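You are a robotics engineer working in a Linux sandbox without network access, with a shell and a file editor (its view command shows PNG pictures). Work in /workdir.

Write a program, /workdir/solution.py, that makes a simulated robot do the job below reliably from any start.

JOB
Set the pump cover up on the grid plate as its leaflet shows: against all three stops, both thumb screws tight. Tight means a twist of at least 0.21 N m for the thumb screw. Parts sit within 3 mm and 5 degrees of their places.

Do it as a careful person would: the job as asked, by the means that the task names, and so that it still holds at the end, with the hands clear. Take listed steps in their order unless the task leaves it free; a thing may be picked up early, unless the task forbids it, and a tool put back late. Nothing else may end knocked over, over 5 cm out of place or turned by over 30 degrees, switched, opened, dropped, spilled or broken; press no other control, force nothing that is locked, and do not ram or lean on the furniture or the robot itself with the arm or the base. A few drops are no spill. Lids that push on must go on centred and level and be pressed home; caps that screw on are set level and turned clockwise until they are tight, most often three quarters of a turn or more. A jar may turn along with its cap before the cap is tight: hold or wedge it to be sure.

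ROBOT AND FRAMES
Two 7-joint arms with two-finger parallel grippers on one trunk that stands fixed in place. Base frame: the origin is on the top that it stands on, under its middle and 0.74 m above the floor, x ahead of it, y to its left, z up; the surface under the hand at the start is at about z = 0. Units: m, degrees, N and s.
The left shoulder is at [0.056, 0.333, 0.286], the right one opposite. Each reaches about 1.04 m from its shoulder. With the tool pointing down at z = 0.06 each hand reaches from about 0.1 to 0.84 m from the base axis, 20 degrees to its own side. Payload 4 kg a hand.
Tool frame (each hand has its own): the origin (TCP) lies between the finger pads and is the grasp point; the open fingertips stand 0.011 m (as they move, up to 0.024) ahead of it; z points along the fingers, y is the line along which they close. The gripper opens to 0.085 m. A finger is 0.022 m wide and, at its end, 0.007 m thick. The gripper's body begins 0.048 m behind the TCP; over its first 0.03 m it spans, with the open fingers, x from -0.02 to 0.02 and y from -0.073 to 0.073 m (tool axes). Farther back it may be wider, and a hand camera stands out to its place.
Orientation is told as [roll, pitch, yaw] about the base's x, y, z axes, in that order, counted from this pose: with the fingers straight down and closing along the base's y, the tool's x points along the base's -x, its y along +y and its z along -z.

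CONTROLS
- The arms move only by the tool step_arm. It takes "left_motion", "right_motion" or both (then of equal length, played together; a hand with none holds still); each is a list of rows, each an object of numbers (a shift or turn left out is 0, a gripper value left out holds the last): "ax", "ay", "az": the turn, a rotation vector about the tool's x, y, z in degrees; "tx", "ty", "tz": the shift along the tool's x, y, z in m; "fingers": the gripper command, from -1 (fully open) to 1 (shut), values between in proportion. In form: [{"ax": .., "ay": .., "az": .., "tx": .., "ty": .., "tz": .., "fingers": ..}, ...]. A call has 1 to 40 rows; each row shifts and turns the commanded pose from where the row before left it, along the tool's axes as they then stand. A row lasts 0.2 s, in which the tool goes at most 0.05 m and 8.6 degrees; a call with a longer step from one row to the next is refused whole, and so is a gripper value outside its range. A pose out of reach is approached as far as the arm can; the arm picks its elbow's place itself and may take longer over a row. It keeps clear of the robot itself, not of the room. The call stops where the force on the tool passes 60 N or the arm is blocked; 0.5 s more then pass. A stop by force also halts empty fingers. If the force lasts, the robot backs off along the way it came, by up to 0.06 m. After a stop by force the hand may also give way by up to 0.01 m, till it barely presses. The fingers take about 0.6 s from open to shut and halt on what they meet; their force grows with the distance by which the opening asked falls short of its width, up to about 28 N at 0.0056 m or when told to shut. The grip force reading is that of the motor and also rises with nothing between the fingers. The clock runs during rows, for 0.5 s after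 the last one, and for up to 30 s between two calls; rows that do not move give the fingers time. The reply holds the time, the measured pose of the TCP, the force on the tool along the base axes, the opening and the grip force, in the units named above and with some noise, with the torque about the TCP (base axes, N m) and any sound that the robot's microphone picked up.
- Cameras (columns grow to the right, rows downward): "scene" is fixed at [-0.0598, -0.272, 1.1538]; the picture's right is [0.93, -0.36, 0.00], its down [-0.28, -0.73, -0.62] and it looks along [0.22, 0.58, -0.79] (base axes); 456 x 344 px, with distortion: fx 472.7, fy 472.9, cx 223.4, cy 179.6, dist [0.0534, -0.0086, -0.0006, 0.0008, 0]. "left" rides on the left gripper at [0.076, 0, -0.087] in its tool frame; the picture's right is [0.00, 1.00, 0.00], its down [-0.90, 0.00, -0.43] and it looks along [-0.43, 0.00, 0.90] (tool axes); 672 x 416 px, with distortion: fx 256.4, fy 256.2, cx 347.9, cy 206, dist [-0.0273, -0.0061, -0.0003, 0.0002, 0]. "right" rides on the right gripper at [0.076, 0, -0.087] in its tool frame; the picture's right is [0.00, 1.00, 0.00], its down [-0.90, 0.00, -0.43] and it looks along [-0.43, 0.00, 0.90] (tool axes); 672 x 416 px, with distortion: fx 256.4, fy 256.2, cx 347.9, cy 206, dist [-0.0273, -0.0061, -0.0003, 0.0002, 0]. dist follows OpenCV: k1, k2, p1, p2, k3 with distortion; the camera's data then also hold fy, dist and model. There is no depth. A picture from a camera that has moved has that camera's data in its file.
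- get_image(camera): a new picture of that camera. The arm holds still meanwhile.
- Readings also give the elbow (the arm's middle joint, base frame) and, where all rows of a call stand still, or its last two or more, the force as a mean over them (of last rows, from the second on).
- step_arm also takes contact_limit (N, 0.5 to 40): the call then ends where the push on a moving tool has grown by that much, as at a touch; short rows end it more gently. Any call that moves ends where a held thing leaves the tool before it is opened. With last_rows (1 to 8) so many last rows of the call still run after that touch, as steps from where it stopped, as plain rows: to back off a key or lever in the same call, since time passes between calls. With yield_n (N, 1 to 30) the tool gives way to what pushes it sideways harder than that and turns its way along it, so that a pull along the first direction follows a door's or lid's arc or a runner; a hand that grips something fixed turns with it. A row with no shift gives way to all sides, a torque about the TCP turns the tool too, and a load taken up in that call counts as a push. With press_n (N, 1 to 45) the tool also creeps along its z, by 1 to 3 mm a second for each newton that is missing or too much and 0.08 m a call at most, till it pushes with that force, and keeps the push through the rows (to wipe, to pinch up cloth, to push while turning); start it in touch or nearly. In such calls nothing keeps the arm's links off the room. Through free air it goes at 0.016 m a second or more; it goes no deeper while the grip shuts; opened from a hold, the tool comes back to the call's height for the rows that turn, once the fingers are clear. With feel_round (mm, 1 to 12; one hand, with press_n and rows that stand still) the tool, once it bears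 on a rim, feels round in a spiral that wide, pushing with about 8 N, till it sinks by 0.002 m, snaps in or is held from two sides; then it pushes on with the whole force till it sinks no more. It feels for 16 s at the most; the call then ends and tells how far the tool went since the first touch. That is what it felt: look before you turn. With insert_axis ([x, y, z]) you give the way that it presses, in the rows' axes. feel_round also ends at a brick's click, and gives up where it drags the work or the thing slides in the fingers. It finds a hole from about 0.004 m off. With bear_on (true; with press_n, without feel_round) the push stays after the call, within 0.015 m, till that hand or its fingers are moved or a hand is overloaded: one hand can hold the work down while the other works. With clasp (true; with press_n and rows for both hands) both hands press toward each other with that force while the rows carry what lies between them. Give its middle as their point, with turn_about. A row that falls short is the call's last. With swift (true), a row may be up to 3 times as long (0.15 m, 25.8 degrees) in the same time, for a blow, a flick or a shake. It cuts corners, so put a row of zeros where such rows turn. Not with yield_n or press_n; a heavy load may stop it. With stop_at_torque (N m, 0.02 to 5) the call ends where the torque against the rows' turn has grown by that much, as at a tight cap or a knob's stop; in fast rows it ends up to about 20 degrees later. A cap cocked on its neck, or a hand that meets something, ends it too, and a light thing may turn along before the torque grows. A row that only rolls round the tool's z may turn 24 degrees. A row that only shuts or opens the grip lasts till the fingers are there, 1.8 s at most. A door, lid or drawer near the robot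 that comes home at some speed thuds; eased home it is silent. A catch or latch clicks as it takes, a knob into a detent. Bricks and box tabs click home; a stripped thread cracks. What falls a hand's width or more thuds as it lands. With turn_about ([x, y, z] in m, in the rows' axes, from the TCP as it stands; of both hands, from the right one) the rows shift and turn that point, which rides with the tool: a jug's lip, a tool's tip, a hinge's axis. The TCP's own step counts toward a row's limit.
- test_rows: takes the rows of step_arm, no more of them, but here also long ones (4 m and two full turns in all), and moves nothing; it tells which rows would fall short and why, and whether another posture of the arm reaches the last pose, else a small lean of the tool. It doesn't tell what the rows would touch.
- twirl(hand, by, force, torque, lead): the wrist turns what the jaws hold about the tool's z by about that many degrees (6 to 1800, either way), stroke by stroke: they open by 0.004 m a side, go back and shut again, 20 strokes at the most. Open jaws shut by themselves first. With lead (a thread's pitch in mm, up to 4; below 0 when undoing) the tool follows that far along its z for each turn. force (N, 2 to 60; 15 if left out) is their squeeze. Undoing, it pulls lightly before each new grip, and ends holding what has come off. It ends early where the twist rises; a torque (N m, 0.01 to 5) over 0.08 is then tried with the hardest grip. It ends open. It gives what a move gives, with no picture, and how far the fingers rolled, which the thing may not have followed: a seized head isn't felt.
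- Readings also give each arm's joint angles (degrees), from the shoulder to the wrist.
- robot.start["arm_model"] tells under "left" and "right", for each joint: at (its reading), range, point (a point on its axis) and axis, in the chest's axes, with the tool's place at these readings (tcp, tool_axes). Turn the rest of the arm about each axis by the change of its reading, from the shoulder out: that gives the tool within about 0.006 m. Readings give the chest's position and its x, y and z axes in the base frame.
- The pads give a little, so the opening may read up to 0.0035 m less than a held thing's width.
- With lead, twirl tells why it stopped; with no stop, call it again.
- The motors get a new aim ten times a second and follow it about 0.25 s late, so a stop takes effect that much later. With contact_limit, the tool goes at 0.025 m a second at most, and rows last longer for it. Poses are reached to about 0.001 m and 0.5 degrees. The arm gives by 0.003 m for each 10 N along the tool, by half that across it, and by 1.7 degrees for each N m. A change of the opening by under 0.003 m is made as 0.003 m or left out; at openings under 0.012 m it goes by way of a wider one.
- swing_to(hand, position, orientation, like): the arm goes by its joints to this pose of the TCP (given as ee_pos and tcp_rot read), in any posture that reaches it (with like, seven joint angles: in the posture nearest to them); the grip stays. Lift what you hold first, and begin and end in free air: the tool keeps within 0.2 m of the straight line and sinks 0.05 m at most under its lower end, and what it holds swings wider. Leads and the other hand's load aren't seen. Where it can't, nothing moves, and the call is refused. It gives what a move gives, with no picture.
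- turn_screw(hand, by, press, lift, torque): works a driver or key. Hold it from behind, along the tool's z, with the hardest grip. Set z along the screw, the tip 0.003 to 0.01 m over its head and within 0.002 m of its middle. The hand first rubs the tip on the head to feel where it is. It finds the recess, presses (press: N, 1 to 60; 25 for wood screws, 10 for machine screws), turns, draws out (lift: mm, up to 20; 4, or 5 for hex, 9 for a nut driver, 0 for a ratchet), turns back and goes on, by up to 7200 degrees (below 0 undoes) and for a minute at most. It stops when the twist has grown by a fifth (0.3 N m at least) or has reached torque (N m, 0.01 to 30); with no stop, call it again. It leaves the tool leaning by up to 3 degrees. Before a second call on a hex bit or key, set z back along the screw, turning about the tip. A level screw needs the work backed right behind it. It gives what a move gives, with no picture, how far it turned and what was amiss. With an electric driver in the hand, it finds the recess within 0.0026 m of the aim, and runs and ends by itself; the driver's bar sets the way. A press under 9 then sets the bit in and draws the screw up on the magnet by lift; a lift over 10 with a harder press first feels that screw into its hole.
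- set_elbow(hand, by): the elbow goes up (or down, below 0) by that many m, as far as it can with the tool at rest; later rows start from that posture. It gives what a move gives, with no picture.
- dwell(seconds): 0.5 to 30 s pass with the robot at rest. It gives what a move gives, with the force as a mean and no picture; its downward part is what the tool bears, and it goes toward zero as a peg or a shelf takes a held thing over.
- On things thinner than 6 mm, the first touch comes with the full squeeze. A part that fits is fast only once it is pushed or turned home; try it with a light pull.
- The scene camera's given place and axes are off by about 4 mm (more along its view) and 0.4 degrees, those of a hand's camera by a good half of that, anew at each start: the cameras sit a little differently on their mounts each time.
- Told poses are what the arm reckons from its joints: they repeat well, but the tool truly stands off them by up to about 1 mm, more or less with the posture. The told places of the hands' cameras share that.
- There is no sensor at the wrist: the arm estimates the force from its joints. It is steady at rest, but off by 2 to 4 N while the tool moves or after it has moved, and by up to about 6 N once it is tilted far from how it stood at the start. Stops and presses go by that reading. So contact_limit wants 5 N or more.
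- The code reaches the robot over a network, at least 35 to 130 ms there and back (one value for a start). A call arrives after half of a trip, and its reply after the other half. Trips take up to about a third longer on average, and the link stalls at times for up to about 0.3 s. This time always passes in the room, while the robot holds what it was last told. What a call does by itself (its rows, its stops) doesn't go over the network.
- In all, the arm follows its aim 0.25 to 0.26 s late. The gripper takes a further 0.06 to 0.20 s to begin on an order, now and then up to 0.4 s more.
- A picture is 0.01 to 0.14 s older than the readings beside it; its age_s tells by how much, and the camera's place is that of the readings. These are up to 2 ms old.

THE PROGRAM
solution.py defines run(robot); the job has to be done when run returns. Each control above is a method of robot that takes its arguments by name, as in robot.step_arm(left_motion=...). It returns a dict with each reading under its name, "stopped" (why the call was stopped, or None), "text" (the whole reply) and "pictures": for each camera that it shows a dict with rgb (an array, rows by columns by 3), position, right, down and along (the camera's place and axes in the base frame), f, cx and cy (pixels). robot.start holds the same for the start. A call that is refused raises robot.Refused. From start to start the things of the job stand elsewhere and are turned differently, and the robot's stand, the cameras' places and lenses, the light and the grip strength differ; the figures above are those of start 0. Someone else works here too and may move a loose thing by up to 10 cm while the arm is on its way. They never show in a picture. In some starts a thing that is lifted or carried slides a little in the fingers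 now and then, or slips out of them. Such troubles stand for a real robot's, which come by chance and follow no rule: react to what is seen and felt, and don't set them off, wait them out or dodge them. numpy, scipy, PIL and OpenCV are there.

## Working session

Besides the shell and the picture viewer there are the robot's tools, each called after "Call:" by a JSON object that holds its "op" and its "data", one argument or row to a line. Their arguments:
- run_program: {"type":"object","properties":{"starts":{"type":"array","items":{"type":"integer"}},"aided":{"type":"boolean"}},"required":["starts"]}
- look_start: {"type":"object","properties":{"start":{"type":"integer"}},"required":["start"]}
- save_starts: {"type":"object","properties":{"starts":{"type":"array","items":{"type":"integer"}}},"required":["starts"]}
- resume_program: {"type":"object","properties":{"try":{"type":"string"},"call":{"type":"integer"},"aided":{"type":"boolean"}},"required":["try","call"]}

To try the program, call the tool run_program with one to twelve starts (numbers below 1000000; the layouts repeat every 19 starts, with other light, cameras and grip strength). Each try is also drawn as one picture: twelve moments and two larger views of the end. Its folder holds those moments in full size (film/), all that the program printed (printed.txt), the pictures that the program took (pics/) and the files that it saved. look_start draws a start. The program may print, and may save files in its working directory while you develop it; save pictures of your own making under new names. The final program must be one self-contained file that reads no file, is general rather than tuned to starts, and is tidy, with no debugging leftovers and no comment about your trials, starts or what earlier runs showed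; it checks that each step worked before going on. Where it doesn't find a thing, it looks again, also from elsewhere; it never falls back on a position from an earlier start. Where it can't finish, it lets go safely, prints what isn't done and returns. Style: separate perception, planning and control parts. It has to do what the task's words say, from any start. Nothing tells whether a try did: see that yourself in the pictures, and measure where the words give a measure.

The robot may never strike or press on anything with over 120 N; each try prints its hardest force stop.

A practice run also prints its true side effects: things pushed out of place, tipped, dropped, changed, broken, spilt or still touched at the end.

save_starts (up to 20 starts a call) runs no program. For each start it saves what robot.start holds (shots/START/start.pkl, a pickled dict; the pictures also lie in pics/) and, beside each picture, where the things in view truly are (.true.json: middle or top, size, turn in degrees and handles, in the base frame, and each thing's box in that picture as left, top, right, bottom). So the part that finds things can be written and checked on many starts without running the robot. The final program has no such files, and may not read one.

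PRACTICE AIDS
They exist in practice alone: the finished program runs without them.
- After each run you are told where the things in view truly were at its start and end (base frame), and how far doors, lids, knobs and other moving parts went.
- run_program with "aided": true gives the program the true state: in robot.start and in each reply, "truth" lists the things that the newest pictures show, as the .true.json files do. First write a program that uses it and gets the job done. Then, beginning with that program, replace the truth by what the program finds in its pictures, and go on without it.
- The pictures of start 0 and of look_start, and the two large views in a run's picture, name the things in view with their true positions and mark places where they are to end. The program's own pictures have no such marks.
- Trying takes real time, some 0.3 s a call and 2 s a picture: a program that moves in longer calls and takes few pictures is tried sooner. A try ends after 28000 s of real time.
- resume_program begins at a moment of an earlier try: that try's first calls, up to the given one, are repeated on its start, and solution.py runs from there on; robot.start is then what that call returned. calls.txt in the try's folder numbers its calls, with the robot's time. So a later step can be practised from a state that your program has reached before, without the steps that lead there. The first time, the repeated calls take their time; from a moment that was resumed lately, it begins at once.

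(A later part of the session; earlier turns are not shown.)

```bash
cd /workdir && ls && cat build.sh && cat exp/e20.py && cat exp/all.py && wc -l src/*.py
```

```text
__pycache__
build.sh
dev.py
e1.py
ed.py
ev
exp
ih.py
ih_011_start1.pkl
ih_011_start3.pkl
kin0.py
layouts.txt
lib0.py
mc1.txt
mem.log
ortho0.py
pairs.pkl
pics
rs.py
runs
shots
solution.py
src
src_011
src_012
src_013
src_014
src_016
src_019
src_020
src_021
start0
starts.pkl
swings.pkl
t.py
t1.py
t10.py
t11.py
t12.py
t13.py
t14.py
t15.py
t16.py
t17.py
t18.py
t19.py
t2.py
t20.py
t21.py
t22.py
t23.py
t24.py
t25.py
t26.py
t27.py
t28.py
t29.py
t3.py
t30.py
t31.py
t32.py
t33.py
t34.py
t35.py
t36.py
t4.py
t5.py
t6.py
t7.py
t8.py
t9.py
tr.sh
tri0.py
tv.py
v
#!/bin/bash
cd /workdir
cat src/*.py "$@" > solution.py

def run(robot):
    pi=Bench.part_in
    def part_in(s,seat):
        if seat is LEAFLET[10] and not part_in.done:
            part_in.done=not pi(s,SCREW_SEATS[1])
            if not part_in.done: return None
        return pi(s,seat)
    part_in.done=False
    Bench.part_in=part_in
    whole(robot,'016_start15/542')

def run(robot): whole(robot)
   115 src/00_head.py
   198 src/10_kit.py
   299 src/20_view.py
   442 src/22_parts.py
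    62 src/24_clutter.py
   151 src/26_bench.py
   187 src/30_arm.py
   164 src/32_room.py
   138 src/34_views.py
   151 src/36_holds.py
   341 src/38_moves.py
   226 src/40_arm.py
   136 src/50_look.py
   185 src/52_hand.py
   188 src/54_job.py
  2983 total
```

```bash
cd /workdir && cat src/54_job.py
```

```text
# ======================================================================================
# The job
# ======================================================================================

class Job:
    """Works through the leaflet, always at the first step that is not done."""
    MOST_STEPS, MOST_TRIES = 120, 20

    def __init__(self, rig):
        self.rig = rig
        self.lookout = Lookout(rig)
        self.bench = self.lookout.bench
        self.setbacks, self.tries = [], Counter()
        self.transfer = None
        self.threaded, self.tight = set(), set()
        self.checked_for = None     # the seat that the set-up under it was last looked over for
        self.stuck_at = None        # the seat for which there last was no move
        self.clamped = self.finished = False

    def planner(self, arms=None):
        spaces = {arm: self.rig.work_space(arm) for arm in arms or self.lookout.plates}
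        return Planner(self.bench, spaces, self.setbacks)

    def attempt(self, task):
        self.tries[task] += 1
        if self.tries[task] > self.MOST_TRIES:
            raise Failure(f"no way was found to {task}")

    def sighted(self, move):
        """The move as it is best made once its part has been seen from near by, or None if things
        are not as they were thought to be."""
        rig, arm, part, stance = self.rig, move.arm, move.part, move.pick
        rig.call_on(arm)
        hover = rig.hover_posture(arm, stance.stand_off, stance.posture)
        views = self.lookout.close_views(arm, part.middle, 1 if tilt_of(part.pose) < 10 else 2,
                                         [(stance.stand_off * CAMERA_IN_TOOL).p], hover)
        if not self.bench.review(views):
            arm.open_to(stance.opening)
            if not any(view.sees(part.middle) for view in views):
                views = self.lookout.tour(arm, [hover])
            rig.come_down_to(arm, stance.stand_off, stance.posture)
            if self.lookout.confirm(part, views + [arm.picture()]):
                final = self.planner([arm]).transfer(part, [move.goal])
                return final if final and rig.can_carry(final) else None
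        self.lookout.search(arm, part.middle)
        return None

    def free_hand(self):
        transfer, self.transfer = self.transfer, None
        if transfer and transfer.arm.load:
            transfer.put_back()

    def make(self, move):
        """Makes a move; after a setback, frees the hand and finds out how things stand."""
        arm = move.arm
        try:
            final = self.sighted(move)
            if final:
                self.transfer = Transfer(self.lookout, final)
                self.transfer.carry_out()
                self.transfer = None
            else:
                self.setbacks.append((arm, move.pick.tool))
        except (Setback, ValueError) as setback:
            print(f"Setback: {setback}.")
            self.setbacks += [(arm, move.pick.tool), (arm, move.place.tool)]
            if self.transfer:
                self.bench.forget(move.part)
                with suppress(Setback):
                    self.free_hand()
                self.lookout.find_again(arm)

    def get_unstuck(self, seat):
        """With no move in sight, looks everything over again. If that has not helped before, a part is
        first dragged to where there is more room."""
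        drag = seat is self.stuck_at and self.planner().dragging(seat)
        self.stuck_at = seat
        if drag:
            drag_along(self.rig, drag)
        self.lookout.survey()

    def fill(self, seat):
        """Takes the next step towards filling a seat. A screw that is in the way is undone first."""
        task = f"bring the {seat} into place"
        self.attempt(task)
        if seat is not self.checked_for:
            self.checked_for = None
        move = self.planner().towards(seat)
        if move is None:
            self.tries[task] += 2
            self.get_unstuck(seat)
            return
        for screw in SCREW_SEATS:
            if screw in self.threaded and move.part is self.bench.part_in(screw):
                self.turn(screw, -WHOLE_THREAD)
                self.threaded.discard(screw)
                self.inspect()
                return
        self.make(move)

    def turn(self, seat, degrees):
        """Turns a thumb screw that far, or until it is tight."""
        grip = self.bench.plate.inverse()(self.bench.part_in(seat).pose.p)[2] + SCREW_GRIP_HEIGHT
        stance = self.planner().upright_over(self.bench.plate(seat.pose(grip * UP)), np.radians(STROKE) * np.sign(degrees))
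        self.threaded.add(seat)
        self.tight.discard(seat)
        if work_screw(self.lookout, *stance, degrees):
            self.tight.add(seat)

    def inspect(self):
        self.lookout.inspect(min(self.lookout.plates, key=lambda arm: arm.pose.p[2]))

    def clamp(self):
        """Looks the set-up over, and takes the next step towards a cover that is clamped against its stops."""
        bench = self.bench
        self.attempt("clamp the cover")
        self.inspect()
        if not all(map(bench.part_in, LEAFLET[:LEAFLET.index(SCREW_SEATS[-1]) + 1])):
            return
        self.tight = {seat for seat in self.tight if bench.screwed_down(seat)}
        leeway = 0.0004 if self.tight else 0.0001
        if self.tries["reseat"] < 3 and not against_stops(bench.plate.inverse() * bench.part_in(COVER_SEAT).pose, leeway):
            self.tries["reseat"] += 1
            for seat in filter(bench.screwed_down, SCREW_SEATS):
                self.turn(seat, -360)
            self.fill(COVER_SEAT)
        elif self.tight == set(SCREW_SEATS):
            self.clamped = True
        else:
            for seat in 2 * SCREW_SEATS:
                self.turn(seat, WHOLE_THREAD)

    def advance(self):
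        gap = self.bench.first_gap()
        if gap and gap.kind in (COVER, SCREW) and gap is not self.checked_for:
            self.attempt(f"check the set-up under the {gap}")
            self.inspect()
            self.checked_for = gap
        elif gap and gap.kind is not TOWER:
            self.clamped = False
            self.fill(gap)
        elif not self.clamped:
            self.clamp()
        elif gap:
            self.fill(gap)
        else:
            self.attempt("check the set-up")
            self.inspect()
            self.finished = not self.bench.first_gap()

    def work(self):
        self.lookout.survey()
        for _ in range(self.MOST_STEPS):
            try:
                self.advance()
            except (Setback, ValueError) as setback:
                print(f"Setback: {setback}.")
            if self.finished:
                return
        raise Failure("it took too many steps")

    def report(self):
        """Prints what is left to do."""
        empty = [str(seat) for seat in LEAFLET if not self.bench.part_in(seat)]
        loose = [str(seat) for seat in SCREW_SEATS if seat not in self.tight]
        for heading, seats in (("Not in place", empty), ("Not tight", loose)):
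            if seats:
                print(f"{heading}: {', '.join(seats)}.")


def run(robot):
    rig, job = Rig(robot), None
    try:
        job = Job(rig)
        job.work()
        print("The pump cover is set up.")
    except Exception as failure:
        print(f"The pump cover is not set up: {failure}.")
        if job:
            job.report()
    with suppress(Setback):
        if job:
            job.free_hand()
    for arm in rig.arms:
        with suppress(Setback):
            rig.park(arm)
```

```bash
cd /workdir && cat src/52_hand.py
```

```text
# ======================================================================================
# Control: handling the parts
# ======================================================================================

HOVER = {STRAP: 0.024, SCREW: 0.054, COVER: 0.032}
PEG_HOVER = 0.026
COVER_CLEAR, COVER_HOME = np.array([0.002, -0.002, 0.0]), np.array([-0.0012, 0.0009, 0.0])
SCREW_PITCH, SCREW_TORQUE, WHOLE_THREAD, STROKE = 1.25, 0.33, 2400, 120
SCREW_GRIP_HEIGHT = 0.077


class Transfer:
    """Carries out one move, from the grip on its part to the look at where that has ended."""

    def __init__(self, lookout, move):
        self.lookout, self.rig, self.bench = lookout, lookout.rig, lookout.bench
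        self.move, self.arm, self.part, self.kind = move, move.arm, move.part, move.part.kind
        self.hover = HOVER.get(self.kind, PEG_HOVER)

    def carry_out(self):
        arm, stance = self.arm, self.move.pick
        arm.open_to(stance.opening)
        self.rig.come_down_to(arm, stance.stand_off, stance.posture)
        if self.move.goal.seat and self.part is self.bench.cover_on_rests():
            self.seat_cover(relocate_plate(arm.picture(), self.lookout.plates[arm]))
        else:
            self.grip(stance.part_pose, stance.opening)
            self.lift()
            self.place()

    def holding(self):
        return -0.0065 < self.arm.opening - self.move.width < 0.003

    def let_go(self, opening):
        arm = self.arm
        arm.open_to(opening)
        arm.load = None
        arm.glide(arm.aim.shifted(-STAND_OFF * arm.aim.axis), pace=0.015)

    def look_at_load(self, downs=()):
        """Measures how the part sits in the fingers. One that is only laid aside need not show."""
        arm, view = self.arm, self.arm.picture()
        if not self.holding():
            raise Setback(f"the fingers do not hold the {self.kind.name}")
        askew = self.kind is SCREW and arm.opening > self.move.width + 0.0009
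        held = in_hand(self.kind, arm.load.pose, view, downs)
        if held and not askew:
            arm.load = Part(self.kind, held)
        elif self.move.goal.seat:
            raise Setback(f"the {self.kind.name} is not in the fingers as it should be")
        return view

    def grip(self, part_pose, opening):
        """Goes in from the stand-off and takes hold."""
        arm, stance = self.arm, self.move.pick
        try:
            if arm.feel(part_pose * stance.part_pose.inverse() * stance.tool) > 0.003:
                raise Setback(f"the hand met something on its way to a {self.kind.name}")
            arm.open_to(0.0)
            arm.load = Part(self.kind, between_pads(self.kind, arm.pose.inverse() * part_pose))
            self.look_at_load()
        except Setback:
            self.let_go(opening)
            raise

    def lift(self):
        """Draws the part out of its place; one that does not come easily is left there."""
        arm, stance, gripped = self.arm, self.move.pick, self.arm.aim
        out = stance.part_pose.axis if tilt_of(stance.part_pose) < 15 else UP
        if arm.feel(gripped.shifted(0.03 * out), 0.0, force=16.0) > 0.004 or not self.holding():
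            if self.holding():
                arm.feel(gripped)
            self.let_go(stance.opening)
            raise Setback(f"a {self.kind.name} was not lifted")

    def tool_for(self, plate, offset):
        """The tool pose that brings the load to its goal, for this pose of the plate."""
        goal = plate * self.bench.plate.inverse() * self.move.place.part_pose
        return goal.shifted(plate.R @ offset) * self.arm.load.pose.inverse()

    def lower(self, tool, into_hole):
        """Sets the load down, feeling for the hole if it lands on the rim. Returns whether it got
        there, allowing for a slide between the pads."""
        arm = self.arm
        short = arm.feel(tool.shifted(-0.001 * UP), self.hover)
        for _ in range(2 * into_hole):
            if short > 0.0035:
                arm.press(-UP, 10.0, feel_round=4)
                if arm.pose.p[2] < tool.p[2] - 0.006:
                    return False
                short = arm.feel(arm.aim.shifted((tool.p[2] - 0.001 - arm.aim.p[2]) * UP))
        return short < 0.007

    def place(self):
        """Carries the load to its goal and sets it down. A screw gets one try only: where it misses its
        hole it swings between the pads, which its round head does not show."""
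        arm, stance, seat = self.arm, self.move.place, self.move.goal.seat
        offset = COVER_CLEAR * (seat is COVER_SEAT)
        plate = self.lookout.plates[arm]
        downs = [-tool.R[2] for tool in (self.move.pick.tool, stance.tool)]
        downs = downs[:1 + (angle_between(*downs) > 0.3)]
        for _ in range(1 if self.kind is SCREW else 3):
            self.rig.come_down_to(arm, self.tool_for(plate, offset).shifted((self.hover + 0.008) * UP), stance.posture)
            plate = relocate_plate(self.look_at_load(downs), self.lookout.plates[arm])
            tool = self.tool_for(plate, offset)
            if angle_between(tool.axis, stance.tool.axis) > np.radians(20):
                break
            arm.glide(tool.shifted((self.hover - 0.004) * UP))
            if self.lower(tool, into_hole=seat not in (None, COVER_SEAT)):
                return self.seat_cover(plate) if seat is COVER_SEAT else self.release(plate)
            arm.glide(arm.aim.shifted((tool.p[2] + self.hover - arm.aim.p[2]) * UP), pace=0.008)
        raise Setback(f"a {self.kind.name} did not go into its place")

    def release(self, plate):
        """Lets go, and looks where the part has ended."""
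        arm, part = self.arm, self.part
        pose = self.bench.plate * plate.inverse() * arm.pose * arm.load.pose
        part.pose = pose.shifted((self.move.place.part_pose.p[2] - pose.p[2]) * UP)
        self.let_go(self.move.place.opening)
        pose = self.lookout.set_down_pose(arm, part)
        if pose is None:
            raise Setback(f"a {self.kind.name} did not stay where it was put")
        part.pose = pose

    def seat_cover(self, plate):
        """Slides the cover over its rests until it bears on all three stops, each time making up for
        what it was seen to be off."""
        arm, home = self.arm, COVER_HOME
        for _ in range(4):
            if arm.load is None:
                self.grip(plate * self.bench.plate.inverse() * self.part.pose, self.move.place.opening)
            arm.settle(self.tool_for(plate, home))
            self.release(plate)
            cover = self.bench.plate.inverse() * self.part.pose
            if against_stops(cover):
                return
            home = home + np.clip(0.6 * (COVER_HOME - cover.p) * [1, 1, 0], -0.0004, 0.0004)
        if not against_stops(cover, 0.0004):
            raise Setback("the cover does not stay against its stops")

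    def put_back(self):
        """Sets whatever is still in the fingers down where it came from, or else where the hand is."""
        arm, stance = self.arm, self.move.pick
        with suppress(Setback):
            if arm.opening > 0.004:
                self.rig.come_down_to(arm, stance.tool.shifted((self.hover + 0.015) * UP), stance.posture)
        with suppress(Setback):
            if arm.opening > 0.004:
                arm.feel(arm.aim.shifted((stance.tool.p[2] - 0.003 - arm.aim.p[2]) * UP), self.hover)
        self.let_go(stance.opening)


def drag_along(rig, drag):
    """Comes down on a part with shut fingers, and bears lightly on it while they move along."""
    arm = drag.arm
    rig.call_on(arm)
    arm.open_to(0.0)
    rig.come_down_to(arm, drag.tool.shifted(0.03 * UP), drag.posture)
    if 0.001 < arm.feel(drag.tool.shifted(-0.005 * UP)) < 0.009:
        arm.follow([arm.aim.shifted(-0.0015 * UP)])
        arm.feel(arm.aim.shifted(drag.shift), 0.05, force=15.0)
    arm.glide(arm.aim.shifted(0.03 * UP), pace=0.008)


def work_screw(lookout, arm, tool, back, posture, degrees):
    """Turns a thumb screw with the hand straight over it, until it has gone that far, is tight or has
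    come off. Returns whether it came tight. Short strokes from one turn of the hand keep the elbow in."""
    rig, way = lookout.rig, float(np.sign(degrees))
    rig.call_on(arm)
    arm.open_to(0.04)
    rig.come_down_to(arm, tool.nudged(back), posture)
    tool = relocate_plate(arm.picture(), lookout.plates[arm]) * lookout.bench.plate.inverse() * tool
    stopped = None
    if arm.feel(tool) < 0.003:
        for turned in np.arange(0, degrees, way * STROKE):
            arm.glide(tool.shifted(-turned / 360 * SCREW_PITCH * MM * UP))
            stopped = arm.twirl(by=way * STROKE, force=25, lead=way * SCREW_PITCH,
                                torque=SCREW_TORQUE if way > 0 else 2 * SCREW_TORQUE)
            if stopped:
                break
    arm.open_to(0.04)
    arm.glide(arm.aim.nudged(back), pace=0.012)
    return way > 0 and "torque asked for" in (stopped or "")
```

```bash
cd /workdir && cat src/38_moves.py
```

```text
# ======================================================================================
# Planning: which part goes where, and in which hand
# ======================================================================================

@dataclass(frozen=True, eq=False)
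class Stance:
    """How the hand stands at one end of a move."""
    part_pose: Pose
    tool: Pose
    posture: np.ndarray
    opening: float

    @property
    def stand_off(self):
        return self.tool.shifted(-STAND_OFF * self.tool.axis)


@dataclass(frozen=True, eq=False)
class Goal:
    """A pose to bring a part to: in a seat of the plate, or else on the bench."""
    pose: Pose
    seat: Seat = None


@dataclass(frozen=True, eq=False)
class Move:
    arm: object
    part: Part
    source: object      # the part itself, or the station that it is thought to be at
    goal: Goal
    width: float
    pick: Stance
    place: Stance
    cost: float


@dataclass(frozen=True, eq=False)
class Drag:
    """Shut fingers bear on the top of a part, and shift it along."""
    arm: object
    part: Part
    tool: Pose
    posture: np.ndarray
    shift: np.ndarray


def cheapest(moves):
    return min((move for move in moves if move), key=lambda move: move.cost, default=None)


class Planner:
    """Plans moves for the bench as it is now. Each arm comes with its free space, and the
    setbacks are (arm, tool pose) pairs that did not work."""
    EASY = 8.5

    def __init__(self, bench, spaces, setbacks):
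        self.bench, self.spaces, self.setbacks = bench, spaces, setbacks
        self.maps = {}

    def clearance(self, *without):
        if without not in self.maps:
            self.maps = {without: Clearance(self.bench.plate, self.bench.obstacles(without))}
        return self.maps[without]

    def reach(self, arm, p, R, rise=TRAVEL_FLOOR + 0.02):
        """Postures from which the arm can come in to these tool poses from travelling height, and rise
        that far from them: each with the index of its pose, and a cost."""
        space, chain = self.spaces[arm], arm.chain
        q, index = chain.postures(p, R, FEW_SWIVELS)
        cost = np.zeros(len(q))
        for back, lift in ((0, 0), (STAND_OFF, 0), (STAND_OFF, None), (0, rise)):
            lift = np.maximum(space.floor_lift(q) + 0.01, 0)[:, None] if lift is None else lift
            q, reached = chain.solve(q, p[index] - back * R[index, :, 2] + lift * UP, R[index], rounds=5)
            gaps = space.gaps(q)
            cost = cost + 0.4 * strain(chain, q) + np.interp(gaps, [0, 0.012, 0.035], [1.1, 0.25, 0])
            good = reached & (chain.slack(q) > MIN_SLACK) & (gaps > 0.001)
            q, index, cost = q[good], index[good], cost[good]
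        for failed, tool in self.setbacks:
            if failed is arm:
                near = np.linalg.norm(p - tool.p, axis=-1) < 0.03
                cost += 1.5 * (near & ((R * tool.R).sum((1, 2)) > 2.85))[index]
        return q, index, cost

    def carry(self, arm, picks, places, costs):
        """The best way between two sets of tool poses, given a table of costs for their pairs: the
        whole cost, and at each end the index of the pose and the posture. None if there is no way."""
        (q0, index0, cost0), (q1, index1, cost1) = self.reach(arm, *picks), self.reach(arm, *places)
        cost0 = cost0 + 0.08 * travel(arm.posture, q0)
        total = costs[index0][:, index1] + cost0[:, None] + cost1 + 0.15 * travel(q0[:, None], q1)
        if not np.isfinite(total).any():
            return None
        a, b = np.unravel_index(np.argsort(total, axis=None)[:240:2], total.shape)
        total = total[a, b] + self.spaces[arm].detour(q0[a], q1[b])
        a, b = a[total.argmin()], b[total.argmin()]
        return total.min(), (index0[a], q0[a]), (index1[b], q1[b])

    def transfer(self, part, goals, stations=(), without=(), limit=np.inf):
        """The cheapest move that takes a part straight to one of these goals, or None. It starts where
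        the part is, or else at one of the stations; some other parts may be thought away."""
        clearance = self.clearance(part, *without)
        starts = [(pose, start) for start in stations or [part] for pose in spins_of(part.kind, start.pose)]
        ends = [(pose, goal) for goal in goals for pose in spins_of(part.kind, goal.pose)]
        families = []
        for holds in holds_of(part.kind):
            picks, places = self.handy(holds, starts, 0.2 if stations else 0.72), self.handy(holds, ends, 0.2)
            if picks and places:
                least = holds.costs.min() + sum(min(way[2] for way in ways) for ways in (picks, places))
                families.append((least, holds, picks, places))
        best = None
        for least, *family in sorted(families, key=lambda family: family[0]):
            if least + 1.5 < (best.cost if best else limit):
                best = cheapest([best, self.best_of(part, clearance, *family)])
        return best

    @staticmethod
    def handy(holds, poses, most_roll):
        """Of these (pose, goal) pairs, those that keep the hand upright enough, each with a cost."""
        ways = []
        for pose, goal in poses:
            R = pose.R @ holds.R
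            tilt, roll = angle_between(R[:, 2], -UP), abs(R[2, 1])
            if tilt < STEEPEST and roll < most_roll:
                ways.append((pose, goal, 1.1 * tilt + 2 * roll))
        return ways

    def best_of(self, part, clearance, holds, *both):
        """The cheapest move with one family of holds and these ways to pick and to place."""
        places, costs, both = holds.places, holds.costs, list(both)
        for exact in (False, True):
            tables = []
            for end, ways in enumerate(both):
                table = np.array([clearance.cost(holds.width, pose.R @ holds.R, pose(places), exact) + cost
                                  for pose, _, cost in ways])
                useful = np.isfinite(table).any(1)
                if not useful.any():
                    return None
                both[end] = list(itertools.compress(ways, useful))
                tables.append(table[useful])
            if not exact:
                worth = [costs + tables[0].min(0) + tables[1].min(0)]
                worth += [worth[0] - table.min(0).clip(0, 9) + table.clip(0, 9).mean(0) for table in tables]
                keep = np.unique(np.argsort(worth, axis=1)[:, :6])
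                places, costs = places[keep], costs[keep]
        costs = costs + tables[0][:, None] + tables[1]
        tools = [(np.array([pose(places[i]) for (pose, *_), i in zip(ways, table.argmin(1))]),
                  np.array([pose.R @ holds.R for pose, *_ in ways])) for ways, table in zip(both, tables)]
        moves = []
        for arm in self.spaces:
            way = self.carry(arm, *tools, costs.min(-1))
            if way:
                cost, (i, q0), (j, q1) = way
                hold, stances = Pose(places[costs[i, j].argmin()], holds.R), []
                for (pose, *_), q in ((both[0][i], q0), (both[1][j], q1)):
                    stances.append(Stance(pose, pose * hold, q, clearance.opening(holds.width, pose * hold)))
                moves.append(Move(arm, part, both[0][i][1], both[1][j][1], holds.width, *stances, cost))
        return cheapest(moves)

    def room_to_roll(self, arm, q, p, R, roll):
        """The least gap while the tool rolls from these postures, which swings the elbow round."""
        gaps = np.full(len(q), np.inf)
        for share in np.linspace(0, 1.25, 8):
            q, reached = arm.chain.solve(q, p, R @ turn_about(2, share * roll))
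            gaps = np.minimum(gaps, np.where(reached & (arm.chain.slack(q) > MIN_SLACK), self.spaces[arm].gaps(q), -1))
        return gaps

    def upright_over(self, point, roll):
        """For rolling the tool straight over a point: the best arm, its tool pose, the shift and turn that
        lead back from there, and the posture at that end. At the edge of an arm's reach the tool comes
        in leaning, and may have to keep a little of that lean."""
        options = []
        slants = [(0, 0)] + [(side * kept, side * 0.2) for side in (1, -1) for kept in np.radians([0, 1.5, 3])]
        for arm, (kept, lean) in itertools.product(self.spaces, slants):
            across = unit(np.cross(UP, point - arm.chain.shoulder))
            back = np.concatenate([0.06 * UP, lean * across])
            R = rotation(kept * across) @ tool_turn(np.radians(range(0, 360, 30)))
            q, index, costs = self.reach(arm, np.tile(point + back[:3], (len(R), 1)), rotation(back[3:]) @ R, rise=0)
            low, _ = arm.chain.solve(q, point, R[index], rounds=12)
            gaps = self.room_to_roll(arm, low, point, R[index], roll)
            costs += (strain(arm.chain, low) + 0.08 * travel(arm.posture, q) + 80 * abs(kept) + 4 * abs(lean)
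                      + np.interp(gaps, [0, 0.05], [3, 0]))
            options += [(costs[i], arm, Pose(point, R[index[i]]), back, q[i]) for i in np.flatnonzero(gaps > 0.001)]
        if not options:
            raise Setback("neither arm reaches there")
        return min(options, key=lambda option: option[0])[1:]

    def spare_holes(self, part):
        """Goals in the free holes along the plate's front."""
        if part.kind.flat:
            return []
        depth = -PLATE_TOP if part.kind is SCREW else -PEG_LENGTH
        goals = [self.goal_of(Seat(part.kind, hole, depth)) for hole in SPARE_HOLES]
        return [goal for goal in goals if not self.in_the_way(Part(part.kind, goal.pose), 0.012)][:3]

    def spare_spots(self, part, shun=(), awkward=False):
        """Goals on the roomiest free spots of the bench, where a flat part lies on its face and a round
        one on its side; or else the awkward way, a strap on its edge and a round part on its head."""
        plate, kind = self.bench.plate, part.kind
        tilt = turn_about(int(not kind.flat), np.radians(([0, 90] if kind.flat else [kind.lying, 180])[awkward]))
        spots = plate(flat_grid(np.arange(-0.28, 0.27, 0.01), np.arange(-0.3, 0.15, 0.01), 0.001 - PLATE_TOP))
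        spots = spots.reshape(-1, 3)
        room = self.clearance(part).beside(spots)
        posts = np.array([*(arm.chain.base for arm in self.spaces), MAST_BALLS[0, :3], *shun])
        apart = np.linalg.norm((spots - posts[:, None])[..., :2], axis=-1)
        room = np.minimum(room, apart.min(0) - 0.08)
        cramped = np.maximum(0.33 - apart[:len(self.spaces)].min(0), 0)
        worth = np.where(room > np.linalg.norm(kind.corners - kind.middle, axis=1).max() + 0.005,
                         room - 0.08 * np.linalg.norm(spots - part.middle, axis=1) - 0.4 * cramped, -1)
        goals = []
        for _ in range(4):
            if worth.max() == -1:
                break
            spot = spots[worth.argmax()]
            worth[np.linalg.norm(spots - spot, axis=1) < 0.07] = -1
            for yaw in np.radians(range(0, 360, 360 if awkward and not kind.flat else 30)):
                pose = centred(kind, spot, turn_about(2, yaw) @ tilt)
                goals.append(Goal(pose.shifted(-pose(kind.corners)[:, 2].min() * UP)))
        return goals

    def goal_of(self, seat):
        return Goal(self.bench.plate * seat.pose, seat)

    def in_the_way(self, part, gap):
        """The movable parts that lie over this one."""
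        return [other for other in self.bench.movable() if other is not part and part.lies_under(other, gap)]

    def set_aside(self, part, shun):
        """A move that takes a part, or first what lies on it, to somewhere far from these points."""
        for _ in range(3):
            part = max([part, *self.in_the_way(part, -0.0015)], key=lambda other: other.middle[2])
        holes = [goal for goal in self.spare_holes(part)
                 if all(np.linalg.norm(goal.pose.p - point) > 0.06 for point in shun)]
        return ((part.kind is not SCREW and holes and self.transfer(part, holes))
                or self.transfer(part, self.spare_spots(part, shun) + holes))

    def by_way_of(self, part, stations, goals):
        """A move to a station from which the part can go on to one of the goals, at the cost of both.
        By turns, the station is tried that is best for the one move and for the other."""
        best, stations = None, list(stations)
        for turn in range(min(12, len(stations))):
            if turn % 2:
                onward = self.transfer(part, goals, stations)
                if onward is None:
                    break
                station = onward.source
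                move = self.transfer(part, [station])
            else:
                move = self.transfer(part, stations)
                if move is None:
                    break
                station = move.goal
                onward = self.transfer(part, goals, [station])
            stations.remove(station)
            best = cheapest([best, move and onward and replace(move, cost=move.cost + onward.cost - 3)])
            if best and (turn or best.cost < self.EASY - 2):
                break
        return best

    def laying_down(self, part):
        """For a round part on its head or a strap on its edge, a move on the way to its lying on the bench."""
        if tilt_of(part.pose) < (30 if part.kind is STRAP else 135):
            return None
        spots = self.spare_spots(part)
        return self.transfer(part, spots) or self.by_way_of(part, self.spare_spots(part, awkward=True), spots)

    def making_room(self, part, goals):
        """A move that takes away a neighbour which keeps the hand from the part or from its goal."""
        ends = [part.middle, goals[0].pose.p]

        def distance(other):
            return min(np.linalg.norm(other.middle - end) for end in ends)

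        near = sorted((other for other in self.bench.loose() if other is not part and distance(other) < 0.12),
                      key=distance)
        for crowd in [[other] for other in near[:3]] + [near] * (len(near) > 1):
            onward = self.transfer(part, goals, without=crowd)
            for other in crowd if onward else []:
                move = self.set_aside(other, ends)
                if move:
                    return replace(move, cost=move.cost + onward.cost - 3)
        return None

    def towards(self, seat):
        """The next move on the way to filling a seat, or None."""
        goal = self.goal_of(seat)
        if seat is COVER_SEAT and self.bench.cover_on_rests():
            return self.transfer(self.bench.cover_on_rests(), [goal])
        parts = [part for part in self.bench.loose() if part.kind is seat.kind]
        blockers = self.in_the_way(Part(seat.kind, goal.pose), 0.022 if seat.kind in (COVER, SCREW) else 0.003)
        if any(blocker not in parts for blocker in blockers) or len(blockers) > 1:
            return cheapest(self.set_aside(blocker, [goal.pose.p]) for blocker in blockers)
        parts = blockers or parts
        free = [part for part in parts if not self.in_the_way(part, -0.0015)]
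        if not free:
            return cheapest(self.set_aside(other, [part.middle, goal.pose.p])
                            for part in parts for other in self.in_the_way(part, -0.0015))
        best = None
        for part in sorted(free, key=lambda part: tilt_of(part.pose)):
            best = cheapest([best, self.transfer(part, [goal], limit=best.cost if best else np.inf)])
        for part in free:
            holes = self.spare_holes(part)
            for plan in (lambda: self.by_way_of(part, holes, [goal]),
                         lambda: self.making_room(part, [goal, *holes]),
                         lambda: self.by_way_of(part, self.spare_spots(part), [goal, *holes])):
                if best is None or best.cost > self.EASY:
                    best = cheapest([best, plan()])
        return (best or cheapest(map(self.laying_down, free))
                or cheapest(self.making_room(part, self.spare_spots(part)) for part in free))

    def drag_of(self, part):
        """The drag that takes a lying part to where there is most room, and rather towards the plate; or None."""
        clearance, skin = self.clearance(part), part.pose(part.kind.some_skin(400))
        crest = skin[skin[:, 2] > skin[:, 2].max() - 0.001].mean(0)
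        spots = crest + flat_grid(*[np.arange(-0.006, 0.007, 0.003)] * 2, fingertip(0.0)).reshape(-1, 3)
        ways = turn_about(2, np.radians(range(0, 360, 20)))[:, :, 0]
        shifts = np.arange(0, 0.05, 0.004)[:, None, None] * ways
        room = clearance.beside(skin[skin[:, 2] > skin[:, 2].min() + 0.004] + shifts[:, :, None])
        jammed, ease = (room < 0).mean(-1), np.minimum(room, 0.03).mean(-1)
        ease -= 0.04 * np.linalg.norm(crest + shifts - self.bench.plate.p, axis=-1)
        gain = (ease - ease[0]) * np.logical_and.accumulate(jammed < jammed[0] + 0.01)
        turns = tool_turn(np.radians(range(0, 360, 30)))
        for way in np.argsort(-gain.max(0))[:(gain.max(0) > 0.001).sum()]:
            shift = shifts[gain[:, way].argmax(), way]
            room = np.array([np.min([clearance.for_hand(0.0, R, spots + share * shift, coarseness=2)
                                     for share in (0, 0.5, 1)], 0) for R in turns])
            costs = np.where(room >= clearance.TIGHT, 100 * np.linalg.norm((spots - crest)[:, :2], axis=1), np.inf)
            p, table = spots[costs.argmin(1)], np.where(np.eye(len(turns)), costs.min(1), np.inf)
            for arm in self.spaces:
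                found = self.carry(arm, (p, turns), (p + shift, turns), table)
                if found:
                    i, posture = found[1]
                    return Drag(arm, part, Pose(p[i], turns[i]), posture, shift)
        return None

    def dragging(self, seat):
        """A drag that frees a part which lies over this seat, or else one that belongs in it; or None."""
        parts = (self.in_the_way(Part(seat.kind, self.goal_of(seat).pose), 0.003)
                 or [part for part in self.bench.loose() if part.kind is seat.kind])
        drags = (self.drag_of(part) for part in parts if part.kind.flat or 30 < tilt_of(part.pose) < 150)
        return next(filter(None, drags), None)
```

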